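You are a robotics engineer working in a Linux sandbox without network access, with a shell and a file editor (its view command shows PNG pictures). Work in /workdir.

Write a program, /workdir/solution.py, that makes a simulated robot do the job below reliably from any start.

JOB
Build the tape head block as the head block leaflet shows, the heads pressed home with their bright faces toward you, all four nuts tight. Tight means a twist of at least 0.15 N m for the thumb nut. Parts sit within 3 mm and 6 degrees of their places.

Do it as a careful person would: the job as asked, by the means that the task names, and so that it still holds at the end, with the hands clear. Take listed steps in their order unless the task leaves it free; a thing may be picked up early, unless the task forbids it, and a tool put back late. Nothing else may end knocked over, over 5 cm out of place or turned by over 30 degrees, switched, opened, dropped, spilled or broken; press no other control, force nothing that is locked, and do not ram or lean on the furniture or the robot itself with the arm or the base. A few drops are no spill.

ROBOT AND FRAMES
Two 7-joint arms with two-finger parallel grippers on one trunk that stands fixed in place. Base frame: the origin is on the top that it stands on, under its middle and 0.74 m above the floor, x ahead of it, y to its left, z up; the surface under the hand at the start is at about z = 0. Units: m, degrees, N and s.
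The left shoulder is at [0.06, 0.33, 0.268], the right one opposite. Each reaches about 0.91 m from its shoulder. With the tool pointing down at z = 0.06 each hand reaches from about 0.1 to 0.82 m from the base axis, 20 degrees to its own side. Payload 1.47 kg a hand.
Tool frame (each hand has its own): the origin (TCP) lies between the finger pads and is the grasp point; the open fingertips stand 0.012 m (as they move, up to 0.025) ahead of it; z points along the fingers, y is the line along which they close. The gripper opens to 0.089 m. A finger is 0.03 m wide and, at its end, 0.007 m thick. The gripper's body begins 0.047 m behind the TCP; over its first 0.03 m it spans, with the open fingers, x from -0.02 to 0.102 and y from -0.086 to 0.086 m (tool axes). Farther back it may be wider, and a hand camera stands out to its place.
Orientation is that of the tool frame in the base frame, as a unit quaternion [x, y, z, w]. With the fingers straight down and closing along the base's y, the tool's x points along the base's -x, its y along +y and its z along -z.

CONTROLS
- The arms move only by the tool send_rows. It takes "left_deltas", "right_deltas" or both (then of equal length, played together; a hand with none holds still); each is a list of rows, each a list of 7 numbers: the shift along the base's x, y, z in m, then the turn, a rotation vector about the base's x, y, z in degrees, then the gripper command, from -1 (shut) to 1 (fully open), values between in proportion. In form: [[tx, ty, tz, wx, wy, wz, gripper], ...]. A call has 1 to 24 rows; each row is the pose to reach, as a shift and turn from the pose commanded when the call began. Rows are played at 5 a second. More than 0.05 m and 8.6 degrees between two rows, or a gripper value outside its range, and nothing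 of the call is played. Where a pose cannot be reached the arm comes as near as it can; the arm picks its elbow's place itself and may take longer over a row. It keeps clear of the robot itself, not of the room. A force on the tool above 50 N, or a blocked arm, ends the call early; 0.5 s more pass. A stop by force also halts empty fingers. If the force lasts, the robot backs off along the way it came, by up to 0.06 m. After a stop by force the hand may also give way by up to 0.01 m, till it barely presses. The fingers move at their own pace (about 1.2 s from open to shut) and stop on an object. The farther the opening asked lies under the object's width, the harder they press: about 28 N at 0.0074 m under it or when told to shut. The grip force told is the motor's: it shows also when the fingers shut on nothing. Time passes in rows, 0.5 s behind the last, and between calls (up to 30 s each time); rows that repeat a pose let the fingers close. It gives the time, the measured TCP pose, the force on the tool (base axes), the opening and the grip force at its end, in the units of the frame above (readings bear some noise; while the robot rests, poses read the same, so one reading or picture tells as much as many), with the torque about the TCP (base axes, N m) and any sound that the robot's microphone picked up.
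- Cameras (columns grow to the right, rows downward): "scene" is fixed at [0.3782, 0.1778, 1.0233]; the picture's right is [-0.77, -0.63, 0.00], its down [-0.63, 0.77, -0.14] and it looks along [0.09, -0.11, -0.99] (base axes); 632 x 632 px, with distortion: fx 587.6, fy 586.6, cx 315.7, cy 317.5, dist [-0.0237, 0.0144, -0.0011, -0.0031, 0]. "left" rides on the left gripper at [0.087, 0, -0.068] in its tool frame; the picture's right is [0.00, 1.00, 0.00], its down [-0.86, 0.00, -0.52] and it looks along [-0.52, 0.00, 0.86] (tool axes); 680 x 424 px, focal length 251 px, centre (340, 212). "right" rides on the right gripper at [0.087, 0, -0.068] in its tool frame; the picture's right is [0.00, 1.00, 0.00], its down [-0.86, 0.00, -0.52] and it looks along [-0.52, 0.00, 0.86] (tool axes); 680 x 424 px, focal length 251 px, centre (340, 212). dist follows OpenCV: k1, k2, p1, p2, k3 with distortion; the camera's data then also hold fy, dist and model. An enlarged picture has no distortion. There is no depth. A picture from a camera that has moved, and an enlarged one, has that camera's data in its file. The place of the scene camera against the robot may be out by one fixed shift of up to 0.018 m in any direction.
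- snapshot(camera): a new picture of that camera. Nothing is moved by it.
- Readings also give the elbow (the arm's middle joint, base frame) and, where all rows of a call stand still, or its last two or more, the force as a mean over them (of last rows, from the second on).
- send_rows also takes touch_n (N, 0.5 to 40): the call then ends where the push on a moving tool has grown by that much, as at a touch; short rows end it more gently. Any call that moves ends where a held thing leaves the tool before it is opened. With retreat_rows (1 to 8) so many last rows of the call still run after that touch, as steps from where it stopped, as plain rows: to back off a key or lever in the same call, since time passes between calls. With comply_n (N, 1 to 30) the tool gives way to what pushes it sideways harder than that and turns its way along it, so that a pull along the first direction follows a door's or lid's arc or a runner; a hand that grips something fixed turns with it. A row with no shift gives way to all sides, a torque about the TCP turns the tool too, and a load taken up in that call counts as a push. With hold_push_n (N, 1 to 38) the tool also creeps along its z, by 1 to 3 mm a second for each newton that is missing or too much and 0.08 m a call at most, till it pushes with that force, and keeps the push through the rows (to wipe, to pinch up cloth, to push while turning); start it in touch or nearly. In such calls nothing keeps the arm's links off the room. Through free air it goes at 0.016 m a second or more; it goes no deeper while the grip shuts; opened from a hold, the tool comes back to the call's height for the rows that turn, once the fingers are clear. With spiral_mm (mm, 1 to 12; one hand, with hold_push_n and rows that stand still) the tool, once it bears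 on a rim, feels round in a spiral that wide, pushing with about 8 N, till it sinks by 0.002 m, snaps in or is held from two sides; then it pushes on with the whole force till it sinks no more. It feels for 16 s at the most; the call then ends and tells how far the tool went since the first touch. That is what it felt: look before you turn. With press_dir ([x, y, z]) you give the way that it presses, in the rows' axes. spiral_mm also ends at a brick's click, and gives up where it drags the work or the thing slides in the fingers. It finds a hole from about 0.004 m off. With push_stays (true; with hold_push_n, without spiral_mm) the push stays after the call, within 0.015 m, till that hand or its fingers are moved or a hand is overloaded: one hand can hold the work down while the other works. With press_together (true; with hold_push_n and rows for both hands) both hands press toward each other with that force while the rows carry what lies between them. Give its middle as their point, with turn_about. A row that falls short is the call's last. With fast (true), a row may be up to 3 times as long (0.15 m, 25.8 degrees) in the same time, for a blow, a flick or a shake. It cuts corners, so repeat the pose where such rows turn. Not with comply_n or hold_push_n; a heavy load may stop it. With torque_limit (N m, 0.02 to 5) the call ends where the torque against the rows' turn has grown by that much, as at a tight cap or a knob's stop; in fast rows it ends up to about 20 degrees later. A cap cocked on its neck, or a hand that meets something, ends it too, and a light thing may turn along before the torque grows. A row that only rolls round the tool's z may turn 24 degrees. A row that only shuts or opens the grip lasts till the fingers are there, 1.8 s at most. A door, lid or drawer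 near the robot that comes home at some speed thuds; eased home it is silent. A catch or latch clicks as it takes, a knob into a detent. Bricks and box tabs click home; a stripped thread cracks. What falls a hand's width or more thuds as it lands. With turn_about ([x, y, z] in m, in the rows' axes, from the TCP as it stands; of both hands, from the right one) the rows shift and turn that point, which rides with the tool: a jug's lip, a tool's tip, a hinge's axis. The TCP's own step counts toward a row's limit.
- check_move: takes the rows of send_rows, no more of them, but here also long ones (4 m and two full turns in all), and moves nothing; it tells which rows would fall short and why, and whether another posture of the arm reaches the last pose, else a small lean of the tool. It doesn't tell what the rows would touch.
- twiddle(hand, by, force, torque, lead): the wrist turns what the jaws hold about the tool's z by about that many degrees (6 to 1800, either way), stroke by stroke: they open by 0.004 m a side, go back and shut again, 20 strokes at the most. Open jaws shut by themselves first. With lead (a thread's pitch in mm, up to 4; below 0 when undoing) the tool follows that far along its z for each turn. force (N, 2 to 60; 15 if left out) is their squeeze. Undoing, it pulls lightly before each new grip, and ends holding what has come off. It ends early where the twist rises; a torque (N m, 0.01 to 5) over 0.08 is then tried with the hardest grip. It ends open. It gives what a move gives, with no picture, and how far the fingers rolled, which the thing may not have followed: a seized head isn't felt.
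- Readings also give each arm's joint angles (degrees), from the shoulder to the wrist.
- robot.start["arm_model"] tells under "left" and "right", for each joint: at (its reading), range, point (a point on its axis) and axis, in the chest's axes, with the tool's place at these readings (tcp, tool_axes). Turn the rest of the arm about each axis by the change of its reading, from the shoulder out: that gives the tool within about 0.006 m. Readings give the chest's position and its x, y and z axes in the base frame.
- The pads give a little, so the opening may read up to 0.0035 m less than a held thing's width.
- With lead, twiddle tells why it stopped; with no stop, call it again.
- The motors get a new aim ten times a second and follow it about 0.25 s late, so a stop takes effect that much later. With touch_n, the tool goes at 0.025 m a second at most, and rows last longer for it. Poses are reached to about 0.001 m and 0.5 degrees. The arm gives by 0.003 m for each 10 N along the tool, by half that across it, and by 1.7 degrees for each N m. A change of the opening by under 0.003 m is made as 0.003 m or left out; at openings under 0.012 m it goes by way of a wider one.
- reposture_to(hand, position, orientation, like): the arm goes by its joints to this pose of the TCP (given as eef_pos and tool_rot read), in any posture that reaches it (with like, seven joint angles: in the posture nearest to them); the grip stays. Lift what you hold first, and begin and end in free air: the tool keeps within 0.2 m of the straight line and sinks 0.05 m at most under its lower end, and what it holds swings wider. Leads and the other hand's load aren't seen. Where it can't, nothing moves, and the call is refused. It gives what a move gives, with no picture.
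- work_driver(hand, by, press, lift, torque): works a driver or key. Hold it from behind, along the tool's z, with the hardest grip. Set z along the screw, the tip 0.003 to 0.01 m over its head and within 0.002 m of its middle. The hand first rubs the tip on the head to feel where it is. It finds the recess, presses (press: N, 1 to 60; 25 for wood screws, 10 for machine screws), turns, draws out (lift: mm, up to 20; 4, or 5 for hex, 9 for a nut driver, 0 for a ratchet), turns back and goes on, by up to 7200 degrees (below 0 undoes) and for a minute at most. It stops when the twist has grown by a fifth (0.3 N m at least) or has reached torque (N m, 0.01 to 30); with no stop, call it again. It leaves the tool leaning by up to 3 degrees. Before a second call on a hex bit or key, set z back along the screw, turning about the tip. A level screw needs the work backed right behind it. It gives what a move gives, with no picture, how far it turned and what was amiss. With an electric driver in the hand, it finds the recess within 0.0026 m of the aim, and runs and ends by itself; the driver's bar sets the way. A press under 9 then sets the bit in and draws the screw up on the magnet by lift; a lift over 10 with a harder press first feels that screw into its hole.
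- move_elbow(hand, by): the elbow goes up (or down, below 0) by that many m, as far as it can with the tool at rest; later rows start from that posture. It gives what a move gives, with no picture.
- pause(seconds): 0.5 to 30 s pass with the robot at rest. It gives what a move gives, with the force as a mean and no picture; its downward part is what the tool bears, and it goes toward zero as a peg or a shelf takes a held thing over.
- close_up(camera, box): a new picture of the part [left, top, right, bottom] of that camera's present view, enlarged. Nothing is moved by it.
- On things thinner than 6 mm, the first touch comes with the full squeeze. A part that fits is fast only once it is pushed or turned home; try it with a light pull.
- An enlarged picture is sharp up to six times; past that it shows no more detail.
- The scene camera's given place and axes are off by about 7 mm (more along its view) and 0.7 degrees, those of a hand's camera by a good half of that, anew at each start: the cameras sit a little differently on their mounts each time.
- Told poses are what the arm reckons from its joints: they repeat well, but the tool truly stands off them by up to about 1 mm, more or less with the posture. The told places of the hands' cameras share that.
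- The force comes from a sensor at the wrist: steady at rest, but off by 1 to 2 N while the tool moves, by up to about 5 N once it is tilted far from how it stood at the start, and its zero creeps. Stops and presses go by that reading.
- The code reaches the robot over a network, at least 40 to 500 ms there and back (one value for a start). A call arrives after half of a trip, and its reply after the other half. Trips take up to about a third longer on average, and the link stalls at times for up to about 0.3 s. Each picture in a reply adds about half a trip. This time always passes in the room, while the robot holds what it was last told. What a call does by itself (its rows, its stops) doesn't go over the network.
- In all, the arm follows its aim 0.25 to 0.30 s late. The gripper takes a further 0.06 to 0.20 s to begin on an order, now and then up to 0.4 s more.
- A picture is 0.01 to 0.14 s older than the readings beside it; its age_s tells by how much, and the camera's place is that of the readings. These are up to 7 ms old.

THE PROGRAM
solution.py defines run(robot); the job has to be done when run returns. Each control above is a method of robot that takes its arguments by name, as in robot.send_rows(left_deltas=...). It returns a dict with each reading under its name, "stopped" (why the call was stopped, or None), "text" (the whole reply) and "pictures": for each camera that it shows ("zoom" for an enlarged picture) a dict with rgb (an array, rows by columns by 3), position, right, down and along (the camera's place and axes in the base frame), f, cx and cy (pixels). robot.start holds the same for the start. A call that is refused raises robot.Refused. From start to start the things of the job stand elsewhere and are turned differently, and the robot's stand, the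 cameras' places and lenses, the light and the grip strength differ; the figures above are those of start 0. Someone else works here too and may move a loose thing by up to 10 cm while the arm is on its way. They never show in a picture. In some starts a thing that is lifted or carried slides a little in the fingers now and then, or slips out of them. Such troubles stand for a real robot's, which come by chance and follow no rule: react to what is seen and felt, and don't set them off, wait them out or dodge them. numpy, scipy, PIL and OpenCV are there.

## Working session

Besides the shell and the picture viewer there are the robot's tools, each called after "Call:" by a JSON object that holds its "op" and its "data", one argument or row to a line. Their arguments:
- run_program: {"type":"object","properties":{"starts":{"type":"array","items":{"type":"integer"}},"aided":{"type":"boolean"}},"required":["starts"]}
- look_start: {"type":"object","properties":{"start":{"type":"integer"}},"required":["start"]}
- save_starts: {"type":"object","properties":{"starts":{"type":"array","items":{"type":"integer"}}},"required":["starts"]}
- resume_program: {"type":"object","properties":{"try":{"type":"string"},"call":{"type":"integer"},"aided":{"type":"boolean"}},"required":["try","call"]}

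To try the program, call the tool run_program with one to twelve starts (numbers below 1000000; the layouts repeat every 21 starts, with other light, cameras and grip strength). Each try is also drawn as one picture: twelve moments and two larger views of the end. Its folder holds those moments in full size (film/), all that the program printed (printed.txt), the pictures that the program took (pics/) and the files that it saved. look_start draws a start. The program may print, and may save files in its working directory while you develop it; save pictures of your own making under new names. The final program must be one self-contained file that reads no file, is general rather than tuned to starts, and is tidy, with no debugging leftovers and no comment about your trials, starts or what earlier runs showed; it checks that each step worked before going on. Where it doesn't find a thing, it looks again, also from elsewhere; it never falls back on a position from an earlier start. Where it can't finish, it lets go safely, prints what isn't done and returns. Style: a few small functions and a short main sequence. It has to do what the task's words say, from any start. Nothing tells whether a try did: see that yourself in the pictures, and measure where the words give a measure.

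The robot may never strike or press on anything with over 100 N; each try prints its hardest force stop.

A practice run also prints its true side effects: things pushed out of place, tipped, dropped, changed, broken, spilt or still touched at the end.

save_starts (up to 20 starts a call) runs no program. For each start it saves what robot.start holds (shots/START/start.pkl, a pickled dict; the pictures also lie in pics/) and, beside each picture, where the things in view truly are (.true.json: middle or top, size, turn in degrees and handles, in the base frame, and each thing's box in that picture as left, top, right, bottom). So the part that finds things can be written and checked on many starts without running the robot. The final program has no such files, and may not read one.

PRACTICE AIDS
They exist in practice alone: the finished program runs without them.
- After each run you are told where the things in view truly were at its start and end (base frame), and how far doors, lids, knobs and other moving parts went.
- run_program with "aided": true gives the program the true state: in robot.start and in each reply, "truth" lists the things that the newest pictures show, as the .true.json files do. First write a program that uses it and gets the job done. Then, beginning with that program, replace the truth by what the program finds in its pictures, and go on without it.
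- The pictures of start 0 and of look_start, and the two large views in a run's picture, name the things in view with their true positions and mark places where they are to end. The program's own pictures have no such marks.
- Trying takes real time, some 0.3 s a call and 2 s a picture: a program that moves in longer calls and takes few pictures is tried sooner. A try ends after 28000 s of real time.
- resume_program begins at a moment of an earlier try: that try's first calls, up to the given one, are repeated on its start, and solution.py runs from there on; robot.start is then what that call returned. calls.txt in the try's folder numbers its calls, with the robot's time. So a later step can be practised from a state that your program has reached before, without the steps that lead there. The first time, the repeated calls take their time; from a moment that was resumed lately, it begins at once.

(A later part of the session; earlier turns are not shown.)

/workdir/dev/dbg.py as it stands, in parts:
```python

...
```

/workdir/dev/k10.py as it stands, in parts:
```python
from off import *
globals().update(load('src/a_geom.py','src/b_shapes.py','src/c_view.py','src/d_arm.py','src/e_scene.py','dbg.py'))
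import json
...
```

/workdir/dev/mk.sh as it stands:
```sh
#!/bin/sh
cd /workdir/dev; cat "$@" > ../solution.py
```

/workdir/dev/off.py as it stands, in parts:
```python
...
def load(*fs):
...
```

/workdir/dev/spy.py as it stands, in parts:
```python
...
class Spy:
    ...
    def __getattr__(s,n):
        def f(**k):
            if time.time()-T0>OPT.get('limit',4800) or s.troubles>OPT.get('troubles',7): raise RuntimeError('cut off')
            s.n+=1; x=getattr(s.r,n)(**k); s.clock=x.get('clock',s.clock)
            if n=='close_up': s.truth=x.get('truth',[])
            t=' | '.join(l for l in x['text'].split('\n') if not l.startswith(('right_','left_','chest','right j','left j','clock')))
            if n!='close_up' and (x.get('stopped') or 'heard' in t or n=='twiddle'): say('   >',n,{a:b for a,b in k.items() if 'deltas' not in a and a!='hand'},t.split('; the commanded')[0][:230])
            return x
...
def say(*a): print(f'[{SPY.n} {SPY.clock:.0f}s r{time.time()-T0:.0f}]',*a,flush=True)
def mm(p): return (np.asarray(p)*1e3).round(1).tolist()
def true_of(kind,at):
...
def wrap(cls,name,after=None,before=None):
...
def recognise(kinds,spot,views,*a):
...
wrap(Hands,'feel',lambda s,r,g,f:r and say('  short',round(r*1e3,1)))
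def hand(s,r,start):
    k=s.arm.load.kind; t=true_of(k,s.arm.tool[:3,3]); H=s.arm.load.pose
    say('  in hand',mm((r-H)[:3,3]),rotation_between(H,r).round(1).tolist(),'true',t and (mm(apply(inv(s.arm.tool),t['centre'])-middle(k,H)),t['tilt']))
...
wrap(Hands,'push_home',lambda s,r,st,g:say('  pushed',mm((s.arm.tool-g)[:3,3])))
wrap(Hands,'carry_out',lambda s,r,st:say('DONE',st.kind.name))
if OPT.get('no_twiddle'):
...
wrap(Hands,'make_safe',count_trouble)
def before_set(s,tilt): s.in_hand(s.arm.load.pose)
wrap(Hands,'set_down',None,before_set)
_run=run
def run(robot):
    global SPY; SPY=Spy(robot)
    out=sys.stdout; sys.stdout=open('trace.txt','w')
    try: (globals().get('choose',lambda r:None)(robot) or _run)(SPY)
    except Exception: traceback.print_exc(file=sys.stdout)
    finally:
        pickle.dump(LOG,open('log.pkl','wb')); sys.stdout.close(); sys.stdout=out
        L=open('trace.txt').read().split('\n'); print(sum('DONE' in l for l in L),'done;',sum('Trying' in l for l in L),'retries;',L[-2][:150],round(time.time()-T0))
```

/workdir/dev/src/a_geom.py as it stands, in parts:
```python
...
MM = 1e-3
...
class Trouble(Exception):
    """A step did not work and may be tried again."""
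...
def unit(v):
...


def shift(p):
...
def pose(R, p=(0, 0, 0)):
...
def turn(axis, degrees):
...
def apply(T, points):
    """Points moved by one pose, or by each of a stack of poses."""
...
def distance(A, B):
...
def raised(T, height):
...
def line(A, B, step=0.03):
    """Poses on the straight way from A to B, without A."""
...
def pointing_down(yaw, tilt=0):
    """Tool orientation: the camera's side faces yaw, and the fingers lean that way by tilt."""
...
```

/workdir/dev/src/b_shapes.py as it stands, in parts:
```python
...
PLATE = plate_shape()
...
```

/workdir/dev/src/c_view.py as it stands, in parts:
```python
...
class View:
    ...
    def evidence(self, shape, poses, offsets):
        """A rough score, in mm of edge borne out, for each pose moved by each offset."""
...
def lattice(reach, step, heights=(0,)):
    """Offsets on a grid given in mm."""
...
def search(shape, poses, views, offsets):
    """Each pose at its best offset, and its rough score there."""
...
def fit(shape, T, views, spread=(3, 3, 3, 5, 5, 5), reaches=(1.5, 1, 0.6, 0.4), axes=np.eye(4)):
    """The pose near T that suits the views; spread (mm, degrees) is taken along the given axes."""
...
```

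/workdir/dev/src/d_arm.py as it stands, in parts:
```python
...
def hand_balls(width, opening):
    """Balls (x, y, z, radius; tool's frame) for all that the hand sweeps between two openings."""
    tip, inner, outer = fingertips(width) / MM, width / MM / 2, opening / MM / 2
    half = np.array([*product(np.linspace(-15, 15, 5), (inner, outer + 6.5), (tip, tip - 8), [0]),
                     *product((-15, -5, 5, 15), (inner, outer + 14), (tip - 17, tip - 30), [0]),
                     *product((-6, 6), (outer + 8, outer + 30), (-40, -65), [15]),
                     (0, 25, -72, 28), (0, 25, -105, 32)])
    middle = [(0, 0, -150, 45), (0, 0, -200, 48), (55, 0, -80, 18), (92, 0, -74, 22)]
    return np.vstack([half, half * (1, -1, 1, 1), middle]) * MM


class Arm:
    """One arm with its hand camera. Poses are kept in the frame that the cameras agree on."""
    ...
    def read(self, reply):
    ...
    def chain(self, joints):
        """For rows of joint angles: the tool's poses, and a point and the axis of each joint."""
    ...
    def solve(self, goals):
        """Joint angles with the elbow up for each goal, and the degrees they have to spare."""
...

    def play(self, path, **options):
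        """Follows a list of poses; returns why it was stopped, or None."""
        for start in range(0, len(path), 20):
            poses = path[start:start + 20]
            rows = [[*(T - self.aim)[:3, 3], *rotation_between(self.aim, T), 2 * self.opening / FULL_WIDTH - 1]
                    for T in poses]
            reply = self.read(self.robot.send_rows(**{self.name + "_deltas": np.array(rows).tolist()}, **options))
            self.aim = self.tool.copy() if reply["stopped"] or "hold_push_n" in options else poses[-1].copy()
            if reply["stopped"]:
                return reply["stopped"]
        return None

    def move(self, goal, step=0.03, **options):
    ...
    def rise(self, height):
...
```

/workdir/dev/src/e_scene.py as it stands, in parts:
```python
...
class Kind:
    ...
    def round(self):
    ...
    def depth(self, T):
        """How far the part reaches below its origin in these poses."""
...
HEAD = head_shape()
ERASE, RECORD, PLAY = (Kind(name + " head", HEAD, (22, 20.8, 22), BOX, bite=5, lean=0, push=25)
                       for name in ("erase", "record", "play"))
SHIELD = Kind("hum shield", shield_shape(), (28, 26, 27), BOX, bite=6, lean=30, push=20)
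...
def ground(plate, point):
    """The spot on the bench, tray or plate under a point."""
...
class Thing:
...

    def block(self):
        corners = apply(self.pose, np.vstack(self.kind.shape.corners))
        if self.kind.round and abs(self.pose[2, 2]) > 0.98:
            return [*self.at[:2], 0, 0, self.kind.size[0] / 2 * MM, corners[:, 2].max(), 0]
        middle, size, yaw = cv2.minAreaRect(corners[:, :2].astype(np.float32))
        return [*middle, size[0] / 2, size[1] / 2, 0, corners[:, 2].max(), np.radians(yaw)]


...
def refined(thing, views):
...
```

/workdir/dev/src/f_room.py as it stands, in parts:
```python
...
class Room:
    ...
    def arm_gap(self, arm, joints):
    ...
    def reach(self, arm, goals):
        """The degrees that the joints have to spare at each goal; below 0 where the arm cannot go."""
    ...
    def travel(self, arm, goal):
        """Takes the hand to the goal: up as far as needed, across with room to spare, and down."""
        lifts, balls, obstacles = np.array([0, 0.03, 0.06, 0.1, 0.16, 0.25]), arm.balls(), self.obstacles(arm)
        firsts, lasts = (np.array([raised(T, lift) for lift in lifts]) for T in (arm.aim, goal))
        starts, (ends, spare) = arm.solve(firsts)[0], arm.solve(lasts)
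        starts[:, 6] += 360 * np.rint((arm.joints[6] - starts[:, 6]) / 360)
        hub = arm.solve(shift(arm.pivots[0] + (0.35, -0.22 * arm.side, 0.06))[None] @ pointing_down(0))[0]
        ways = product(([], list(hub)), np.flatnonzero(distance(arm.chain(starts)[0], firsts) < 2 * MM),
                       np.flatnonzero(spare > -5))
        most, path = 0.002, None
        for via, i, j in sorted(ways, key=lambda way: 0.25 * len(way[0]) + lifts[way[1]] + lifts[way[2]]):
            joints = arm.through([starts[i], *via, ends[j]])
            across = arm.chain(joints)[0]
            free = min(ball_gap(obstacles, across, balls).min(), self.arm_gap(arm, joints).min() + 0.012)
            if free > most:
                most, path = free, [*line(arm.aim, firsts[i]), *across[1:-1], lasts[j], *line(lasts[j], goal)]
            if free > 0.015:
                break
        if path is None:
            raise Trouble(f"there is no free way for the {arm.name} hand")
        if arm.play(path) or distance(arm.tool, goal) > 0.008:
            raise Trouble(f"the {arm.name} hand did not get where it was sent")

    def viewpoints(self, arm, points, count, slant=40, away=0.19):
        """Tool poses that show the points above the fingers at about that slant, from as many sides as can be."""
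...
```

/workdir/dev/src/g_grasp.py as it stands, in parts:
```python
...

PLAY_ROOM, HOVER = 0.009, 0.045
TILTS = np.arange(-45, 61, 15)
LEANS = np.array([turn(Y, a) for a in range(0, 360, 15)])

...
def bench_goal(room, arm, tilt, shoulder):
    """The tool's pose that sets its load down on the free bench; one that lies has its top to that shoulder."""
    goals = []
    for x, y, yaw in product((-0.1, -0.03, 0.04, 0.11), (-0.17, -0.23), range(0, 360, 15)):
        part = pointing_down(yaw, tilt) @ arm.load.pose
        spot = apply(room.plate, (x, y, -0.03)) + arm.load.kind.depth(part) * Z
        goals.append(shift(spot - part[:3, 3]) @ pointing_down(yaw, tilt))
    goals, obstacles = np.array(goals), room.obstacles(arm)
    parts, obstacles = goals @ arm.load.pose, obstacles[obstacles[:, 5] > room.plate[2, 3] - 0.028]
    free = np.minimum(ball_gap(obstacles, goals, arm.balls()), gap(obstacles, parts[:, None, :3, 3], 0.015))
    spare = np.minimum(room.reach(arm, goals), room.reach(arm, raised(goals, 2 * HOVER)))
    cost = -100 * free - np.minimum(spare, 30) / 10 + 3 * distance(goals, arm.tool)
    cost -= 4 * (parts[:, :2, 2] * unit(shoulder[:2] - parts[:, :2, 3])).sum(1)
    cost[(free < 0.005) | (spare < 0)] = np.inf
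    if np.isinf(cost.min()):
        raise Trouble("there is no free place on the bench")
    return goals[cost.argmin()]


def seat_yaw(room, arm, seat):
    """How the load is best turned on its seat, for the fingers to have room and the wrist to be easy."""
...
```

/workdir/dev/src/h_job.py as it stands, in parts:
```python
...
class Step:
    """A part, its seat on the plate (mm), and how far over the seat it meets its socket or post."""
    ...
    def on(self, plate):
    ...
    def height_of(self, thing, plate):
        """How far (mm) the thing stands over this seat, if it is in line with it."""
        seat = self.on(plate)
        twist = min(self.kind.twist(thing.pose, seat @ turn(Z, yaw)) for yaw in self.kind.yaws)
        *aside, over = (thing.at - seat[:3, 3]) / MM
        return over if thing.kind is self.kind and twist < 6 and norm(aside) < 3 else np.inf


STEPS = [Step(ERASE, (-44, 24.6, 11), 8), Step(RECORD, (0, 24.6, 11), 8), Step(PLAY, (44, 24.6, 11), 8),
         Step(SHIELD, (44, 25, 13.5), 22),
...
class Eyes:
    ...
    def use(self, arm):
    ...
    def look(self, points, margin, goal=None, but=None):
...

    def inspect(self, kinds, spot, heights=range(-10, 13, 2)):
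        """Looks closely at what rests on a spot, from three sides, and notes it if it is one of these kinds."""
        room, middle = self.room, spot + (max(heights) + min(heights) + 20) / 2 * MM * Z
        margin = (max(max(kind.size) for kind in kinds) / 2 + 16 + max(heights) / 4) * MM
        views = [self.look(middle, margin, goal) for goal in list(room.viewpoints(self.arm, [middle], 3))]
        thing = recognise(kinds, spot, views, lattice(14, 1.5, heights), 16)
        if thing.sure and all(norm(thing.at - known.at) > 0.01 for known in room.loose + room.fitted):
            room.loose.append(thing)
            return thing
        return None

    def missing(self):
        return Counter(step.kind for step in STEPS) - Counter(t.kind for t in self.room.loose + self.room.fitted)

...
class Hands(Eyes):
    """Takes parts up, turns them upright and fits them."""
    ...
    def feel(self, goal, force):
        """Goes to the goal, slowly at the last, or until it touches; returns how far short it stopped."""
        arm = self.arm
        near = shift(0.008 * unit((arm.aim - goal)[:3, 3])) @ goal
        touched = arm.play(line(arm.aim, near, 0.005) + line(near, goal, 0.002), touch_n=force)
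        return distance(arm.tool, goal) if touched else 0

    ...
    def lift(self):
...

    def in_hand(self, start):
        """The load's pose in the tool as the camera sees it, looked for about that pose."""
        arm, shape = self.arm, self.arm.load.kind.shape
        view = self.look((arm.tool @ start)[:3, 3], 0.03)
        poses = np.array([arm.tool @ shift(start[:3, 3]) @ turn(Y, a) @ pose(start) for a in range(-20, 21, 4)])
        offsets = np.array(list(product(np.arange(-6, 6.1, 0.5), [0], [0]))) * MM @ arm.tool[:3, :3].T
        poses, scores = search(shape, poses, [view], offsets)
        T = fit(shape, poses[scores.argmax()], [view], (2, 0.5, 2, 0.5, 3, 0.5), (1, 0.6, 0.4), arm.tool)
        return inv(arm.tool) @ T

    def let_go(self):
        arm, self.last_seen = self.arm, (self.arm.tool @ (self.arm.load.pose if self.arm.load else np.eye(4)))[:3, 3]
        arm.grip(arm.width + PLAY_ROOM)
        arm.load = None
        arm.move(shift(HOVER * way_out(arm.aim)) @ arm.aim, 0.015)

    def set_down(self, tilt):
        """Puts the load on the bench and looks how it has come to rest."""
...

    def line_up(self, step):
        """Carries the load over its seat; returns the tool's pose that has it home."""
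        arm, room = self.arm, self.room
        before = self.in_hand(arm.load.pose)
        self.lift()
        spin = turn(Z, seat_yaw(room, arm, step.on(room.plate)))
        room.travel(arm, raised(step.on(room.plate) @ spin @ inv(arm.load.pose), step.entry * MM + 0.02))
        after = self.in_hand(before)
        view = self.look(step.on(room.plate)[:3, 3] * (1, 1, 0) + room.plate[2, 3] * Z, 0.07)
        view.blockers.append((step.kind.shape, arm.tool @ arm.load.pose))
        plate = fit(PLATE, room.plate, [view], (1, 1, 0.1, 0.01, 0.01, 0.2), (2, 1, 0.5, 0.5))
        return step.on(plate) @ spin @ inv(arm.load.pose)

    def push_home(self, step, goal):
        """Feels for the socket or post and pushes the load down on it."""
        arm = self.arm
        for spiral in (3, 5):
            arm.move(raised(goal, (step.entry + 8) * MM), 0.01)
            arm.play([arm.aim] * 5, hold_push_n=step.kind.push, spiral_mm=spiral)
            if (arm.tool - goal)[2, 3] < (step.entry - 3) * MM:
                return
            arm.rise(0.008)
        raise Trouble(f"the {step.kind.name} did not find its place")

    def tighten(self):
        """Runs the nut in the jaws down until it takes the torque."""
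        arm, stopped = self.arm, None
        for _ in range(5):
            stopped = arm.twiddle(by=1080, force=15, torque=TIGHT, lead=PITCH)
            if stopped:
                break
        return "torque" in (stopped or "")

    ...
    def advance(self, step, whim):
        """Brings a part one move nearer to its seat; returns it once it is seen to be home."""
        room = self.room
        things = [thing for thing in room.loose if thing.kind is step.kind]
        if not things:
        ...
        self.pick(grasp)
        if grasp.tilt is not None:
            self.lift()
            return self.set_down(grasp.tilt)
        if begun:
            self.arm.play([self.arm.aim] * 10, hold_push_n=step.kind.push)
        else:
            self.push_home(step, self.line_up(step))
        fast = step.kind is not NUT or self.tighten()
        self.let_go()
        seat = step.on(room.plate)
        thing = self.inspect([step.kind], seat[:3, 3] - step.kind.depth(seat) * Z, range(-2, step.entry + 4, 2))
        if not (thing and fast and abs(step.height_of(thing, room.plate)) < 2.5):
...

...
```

View /tmp/a.png

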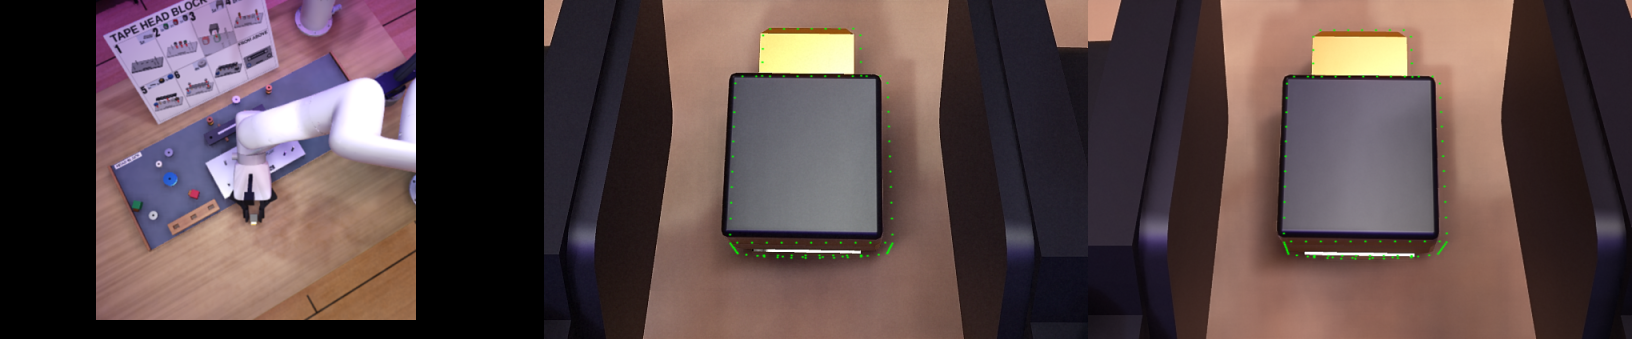

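```bash
cd /workdir/dev; cat > ed.py <<'EOF'
def sub(f,a,b):
    s=open('/workdir/dev/src/'+f).read(); assert s.count(a)==1,(f,a,s.count(a)); open('/workdir/dev/src/'+f,'w').write(s.replace(a,b))
def cut(f,a,b,new):
    s=open('/workdir/dev/src/'+f).read(); i=s.index(a); j=s.index(b,i) if b else len(s); open('/workdir/dev/src/'+f,'w').write(s[:i]+new+s[j:])
EOF
python - <<'EOF'
from ed import *
sub('d_arm.py','(0, 25, -72, 28), (0, 25, -105, 32)])','(0, 25, -72, 28), (0, 25, -105, 32), (0, 64, -72, 20), (0, 58, -95, 24)])')
sub('d_arm.py','''    def play(self, path, **options):''','''    def raise_elbow(self):
        """The arm lets its elbow drift as it moves; this brings it back up, where the plans expect it."""
        planned, actual = self.chain(np.vstack([self.solve(self.tool[None])[0], self.joints]))[1][:, 3]
        if norm(planned - actual) > 0.04:
            self.read(self.robot.move_elbow(hand=self.name, by=min(0.3, float(norm(planned - actual)))))

    def play(self, path, **options):''')
sub('f_room.py','''        if arm.play(path) or distance(arm.tool, goal) > 0.008:
            raise Trouble(f"the {arm.name} hand did not get where it was sent")
''','''        stride = 20 if arm.side > 0 else 5
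        for start in range(0, len(path), stride):
            arm.raise_elbow()
            if stopped := arm.play(path[start:start + stride]):
                raise Trouble(stopped)
        if distance(arm.tool, goal) > 0.008:
            raise Trouble(f"the {arm.name} hand did not get where it was sent")
''')
sub('g_grasp.py','''    goals = []
    for x, y, yaw in product((-0.1, -0.03, 0.04, 0.11), (-0.17, -0.23), range(0, 360, 15)):
        part = pointing_down(yaw, tilt) @ arm.load.pose
        spot = apply(room.plate, (x, y, -0.03)) + arm.load.kind.depth(part) * Z
        goals.append(shift(spot - part[:3, 3]) @ pointing_down(yaw, tilt))
''','''    part, goals = pose(pointing_down(0, tilt) @ arm.load.pose), []
    if arm.load.kind.shape is HEAD and part[2, 2] > 0.99:
        part = part @ turn(X, HEAD_STANCE)
    for x, y, yaw in product((-0.1, -0.03, 0.04, 0.11), (-0.17, -0.23), range(0, 360, 15)):
        spot = apply(room.plate, (x, y, arm.load.kind.depth(part) - 0.03))
        goals.append(shift(spot) @ turn(Z, yaw) @ part @ inv(arm.load.pose))
''')
sub('g_grasp.py','PLAY_ROOM, HOVER = 0.009, 0.045\n','PLAY_ROOM, HOVER = 0.009, 0.045\nHEAD_STANCE = 3.5  # degrees: a head let go leaning forward by this much settles back on its narrow foot\n')
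sub('h_job.py','''(-44, 24.6, 11), 8), Step(RECORD, (0, 24.6, 11), 8), Step(PLAY, (44, 24.6, 11), 8)''','''(-44, 25, 11), 8), Step(RECORD, (0, 25, 11), 8), Step(PLAY, (44, 25, 11), 8)''')
cut('h_job.py','    def inspect(self','    def missing','''    def inspect(self, kinds, spot, heights=range(-10, 13, 2), expected=None):
        """Looks closely at what rests on a spot, from three sides, and notes it if it is one of these kinds."""
        room, middle = self.room, spot + (max(heights) + min(heights) + 20) / 2 * MM * Z
        margin = (max(max(kind.size) for kind in kinds) / 2 + 16 + max(heights) / 4) * MM
        views = [self.look(middle, margin, goal) for goal in list(room.viewpoints(self.arm, [middle], 3))]
        offsets, thing = lattice(14, 1.5, heights), None
        if expected is not None:
            thing = refined(Thing(kinds[0], search(kinds[0].shape, expected[None], views, offsets)[0][0]), views)
        if thing is None or thing.share < 0.65:
            thing = recognise(kinds, spot, views, offsets, 16)
        if thing.sure and not any(thing.same_as(known) for known in room.loose + room.fitted):
            room.loose.append(thing)
            return thing
        return None

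''')
sub('e_scene.py','''    def block(self):''','''    def same_as(self, other):
        """Only the shield can share its place with another part."""
        return norm(self.at - other.at) < 0.01 and (self.kind is SHIELD) == (other.kind is SHIELD)

    def block(self):''')
cut('h_job.py','    def in_hand(self','    def let_go','')
cut('h_job.py','    def line_up(self','    def tighten','''    def line_up(self, step):
        """Carries the load over its seat and looks at both; returns the tool's pose that has it home."""
        arm, room, shape = self.arm, self.room, step.kind.shape
        seat = step.on(room.plate)
        spin = turn(Z, seat_yaw(room, arm, seat))
        room.travel(arm, raised(seat @ spin @ inv(arm.load.pose), step.entry * MM + 0.025))
        view, held = self.look(ground(room.plate, seat[:3, 3]), 0.08), arm.tool @ arm.load.pose
        slides = np.arange(-2, 14) * MM
        slide = slides[view.evidence(shape, held[None], np.outer(slides, -Z)).argmax()]
        arm.load.pose = shift(slide * (slide > 0.002) * Z) @ arm.load.pose
        view.blockers.append((shape, arm.tool @ arm.load.pose))
        plate = fit(PLATE, room.plate, [view], (1, 1, 0.1, 0.01, 0.01, 0.2), (2, 1, 0.5, 0.5))
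        return step.on(plate) @ spin @ inv(arm.load.pose)

    def enter(self, step, goal):
        """Lowers the load into its socket or over its post, feeling round for it if it meets the rim."""
        arm, inside = self.arm, (step.entry - 3) * MM
        for spiral in (3, 5):
            arm.move(raised(goal, (step.entry + 8) * MM), 0.01)
            if self.feel(goal, 4) < inside:
                return
            arm.play([arm.aim] * 5, hold_push_n=10, spiral_mm=spiral)
            if (arm.tool - goal)[2, 3] < inside:
                return
            arm.rise(0.008)
        raise Trouble(f"the {step.kind.name} did not find its place")

''')
sub('h_job.py','''        if grasp.tilt is not None:
            self.lift()
            return self.set_down(grasp.tilt)
        if begun:
            self.arm.play([self.arm.aim] * 10, hold_push_n=step.kind.push)
        else:
            self.push_home(step, self.line_up(step))
''','''        if grasp.tilt is not None:
            self.lift()
            return self.set_down(grasp.tilt)
        if not begun:
            self.lift()
            self.enter(step, self.line_up(step))
        self.arm.play([self.arm.aim] * 5, hold_push_n=step.kind.push)
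''')
sub('h_job.py','range(-2, step.entry + 4, 2))','range(-2, step.entry + 4), seat)')
sub('h_job.py','norm(aside) < 3 else','norm(aside) < 2.5 else')
sub('h_job.py','''        near = shift(0.008 * unit((arm.aim - goal)[:3, 3])) @ goal
        touched = arm.play(line(arm.aim, near, 0.005) + line(near, goal, 0.002), touch_n=force)
''','''        touched = arm.play(line(arm.aim, goal, 0.003), touch_n=force)
''')
sub('h_job.py','Goes to the goal, slowly at the last, or until it touches;','Goes slowly to the goal or until it touches;')
sub('h_job.py','''        arm = self.arm
        touched = arm.play(line(arm.aim, goal, 0.003), touch_n=force)
        return distance(arm.tool, goal) if touched else 0''','''        return distance(self.arm.tool, goal) if self.arm.move(goal, 0.003, touch_n=force) else 0''')
s=open('spy.py').read()
a=s.index('def hand(s,r,start)'); b=s.index("wrap(Hands,'carry_out'")
s=s[:a]+'''def pre_line(s,st): SPY.H=s.arm.load.pose.copy()
def hand(s,r,st):
    k=s.arm.load.kind; t=true_of(k,s.arm.tool[:3,3]); H=SPY.H
    say('  lined',mm((r-s.arm.aim)[:2,3]),'slide',mm((s.arm.load.pose-H)[2,3]),'true',t and (mm(apply(inv(s.arm.tool),t['centre'])-middle(k,H)),t['tilt']))
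wrap(Hands,'line_up',hand,pre_line)
def ent(s,r,st,g): SPY.goal=g; say('  entered',mm((s.arm.tool-g)[:3,3]))
wrap(Hands,'enter',ent)
def lg(s):
    if getattr(SPY,'__dict__').get('goal') is not None: say('  pushed',mm((s.arm.tool-SPY.goal)[:3,3])); SPY.goal=None
wrap(Hands,'let_go',None,lg)
'''+s[b:]
s=s.replace("def before_set(s,tilt): s.in_hand(s.arm.load.pose)\nwrap(Hands,'set_down',None,before_set)\n","")
s=s.replace("except Exception: traceback.print_exc(file=sys.stdout)","except Exception as e: print(e) if 'cut off' in str(e) else traceback.print_exc(file=sys.stdout)")
open('spy.py','w').write(s)
EOF
cat > x3.py <<'EOF'

def choose(robot): return test
def test(robot):
    h=Hands(robot); r=h.room; r.plate=shift((0.465,-0.005,0.03))@turn(Z,180); r.leaflet=shift((0.437,-0.245,0))@turn(Z,180)
    def sw(arm):
        J=arm.joints[None]; T,p,_=arm.chain(J); S,E,W=p[:,1],p[:,3],p[:,5]
        u=unit(W-S); up=unit(Z-u*u[:,2:]); out=np.cross(up,u)*arm.side; e=E-S
        return round(np.degrees(np.arctan2((e*out).sum(1),(e*up).sum(1)))[0]),round(r.arm_gap(arm,J)[0]*1e3)
    f=Arm.raise_elbow
    def g(s):
        a=sw(s); T=s.tool.copy(); c=SPY.clock; f(s); print(a,*([sw(s),round(distance(T,s.tool)*1e3,1),round(SPY.clock-c,1)] if SPY.clock>c else []),end='; ')
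    Arm.raise_elbow=g
    h.arm=h.left; h.use(h.right)
    for p,yaw,tilt in (((0.80,-0.06,0.09),0,35),((0.78,0.03,0.09),60,60),((0.8,-0.1,0.09),-30,30),((0.55,0.17,0.09),90,30),((0.74,-0.14,0.09),150,0),((0.74,-0.14,0.09),-60,0)):
        goal=shift(p)@pointing_down(yaw,tilt); print('\\n',p,yaw,tilt,r.reach(h.right,goal[None]))
        try: r.travel(h.right,goal); print('end',sw(h.right))
        except Trouble as e: print('TROUBLE',e)
        if p[0]>0.7 and tilt: r.travel(h.right,h.right.rest)
EOF
./mk.sh src/*.py dbg.py spy.py x3.py; cd ..; python -c "import solution"
```

```text
(no output)
```

Call:
{"op": "run_program", "data": {
  "starts": [199],
  "aided": true
}}

```text
start 199: the program ran to its end; ended at 126 s after 66 calls; force stops 0; side effects: none; picture: runs/018_start199/film.png
truly, at the start (base frame, m): hum shield middle [0.21, -0.087, 0.024], turned 3.0 degrees; tape guide middle [0.518, -0.175, 0.026], turned -24.0 degrees; nylon collar middle [0.739, -0.058, 0.016], turned 56.0 degrees; tape guide middle [0.432, -0.182, 0.026], turned -172.0 degrees; nylon collar middle [0.217, -0.045, 0.016], turned -52.0 degrees; idler roller middle [0.648, -0.007, 0.018], turned -52.0 degrees; pinch roller middle [0.252, 0.047, 0.018], turned 122.0 degrees; head cover middle [0.465, -0.125, 0.027], turned 180.0 degrees; erase head middle [0.741, -0.139, 0.021], turned 58.0 degrees; record head middle [0.824, -0.062, 0.021], turned 17.0 degrees; play head middle [0.705, 0.019, 0.021], turned 106.0 degrees; thumb nut middle [0.796, -0.119, 0.017], turned 154.0 degrees; thumb nut middle [0.124, 0.053, 0.017], turned 172.0 degrees; thumb nut middle [0.635, -0.113, 0.017], turned -125.0 degrees; thumb nut middle [0.319, -0.142, 0.017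], turned 149.0 degrees; head block plate middle [0.465, -0.005, 0.045], turned 180.0 degrees
truly, at the end (base frame, m): hum shield middle [0.21, -0.087, 0.024], turned 3.0 degrees; tape guide middle [0.518, -0.175, 0.026], turned -24.0 degrees; nylon collar middle [0.739, -0.058, 0.016], turned 56.0 degrees; tape guide middle [0.432, -0.182, 0.026], turned -172.0 degrees; nylon collar middle [0.217, -0.045, 0.016], turned -52.0 degrees; idler roller middle [0.648, -0.007, 0.018], turned -52.0 degrees; pinch roller middle [0.252, 0.047, 0.018], turned 122.0 degrees; head cover middle [0.465, -0.125, 0.027], turned 180.0 degrees; erase head middle [0.741, -0.139, 0.021], turned 58.0 degrees; record head middle [0.824, -0.062, 0.021], turned 17.0 degrees; play head middle [0.705, 0.019, 0.021], turned 106.0 degrees; thumb nut middle [0.796, -0.119, 0.017], turned 154.0 degrees; thumb nut middle [0.124, 0.053, 0.017], turned 172.0 degrees; thumb nut middle [0.635, -0.113, 0.017], turned -125.0 degrees; thumb nut middle [0.319, -0.142, 0.017], turned 149.0 degrees; head block tray middle [0.465, -0.06, 0.011], turned 180.0 degrees
0 done; 0 retries; (8, 32); (5, 32); (0, 31); (-4, 32); (-12, 32); (-17, 32); (-21, 33); end (-21, 33) 217
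```

```bash
cd /workdir; cat runs/018_start199/trace.txt | cut -c1-900
```

```text
(13, 43) (12, 44) 0.1 1.2; (18, 27) (18, 27) 0.3 1.2; \n (0.8, -0.06, 0.09) 0 35 [36.1346]
(20, 37) (14, 38) 0.2 1.4; (6, 50); (0, 50); (-5, 50); (-11, 37); (-18, 28) (-18, 28) 0.6 1.3; end (-22, 30)
(-22, 30) (-10, 29) 0.8 1.5; (-10, 30); (-6, 49); (1, 50); (12, 44) (12, 44) 0.8 1.1; (29, 28) (19, 28) 0.4 1.3; \n (0.78, 0.03, 0.09) 60 60 [33.1089]
(31, 29) (31, 29) 0.3 1.3; (24, 30) (18, 30) 0.3 1.3; (9, 50); (-4, 50); (-8, 38); (-7, 28); end (-6, 31)
(-6, 31); (-8, 29); (-7, 48); (1, 50); (14, 41) (14, 42) 0.7 1.2; (21, 27) (21, 27) 0.5 1.2; \n (0.8, -0.1, 0.09) -30 30 [19.3573]
(23, 29) (8, 28) 0.5 1.5; (-2, 31); (-4, 50); (3, 50); (8, 36); (11, 28); end (10, 33)
(10, 33); (10, 28); (6, 46); (0, 50); (-6, 45); (0, 27); \n (0.55, 0.17, 0.09) 90 30 [52.5622]
(6, 28); (3, 30); (1, 50); (0, 50); (4, 46); (11, 28); end (11, 28)
\n (0.74, -0.14, 0.09) 150 0 [13.8592]
(11, 28); (11, 27); (10, 29); end (8, 32)
\n (0.74, -0.14, 0.09) -60 0 [13.9285]
(8, 32); (5, 32); (0, 31); (-4, 32); (-12, 32); (-17, 32); (-21, 33); end (-21, 33)
```

```bash
cd /workdir/dev; python - <<'EOF'
from ed import *
sub('d_arm.py','by=min(0.3, float(norm(planned - actual)))','by=0.2')
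EOF
sed -i "s/OPT.get('limit',4800)/OPT.get('limit',6000)/; s/OPT.get('troubles',7)/OPT.get('troubles',5)/" spy.py; ./mk.sh src/*.py dbg.py spy.py; cd ..; python -c "import solution"
```

```text
(no output)
```

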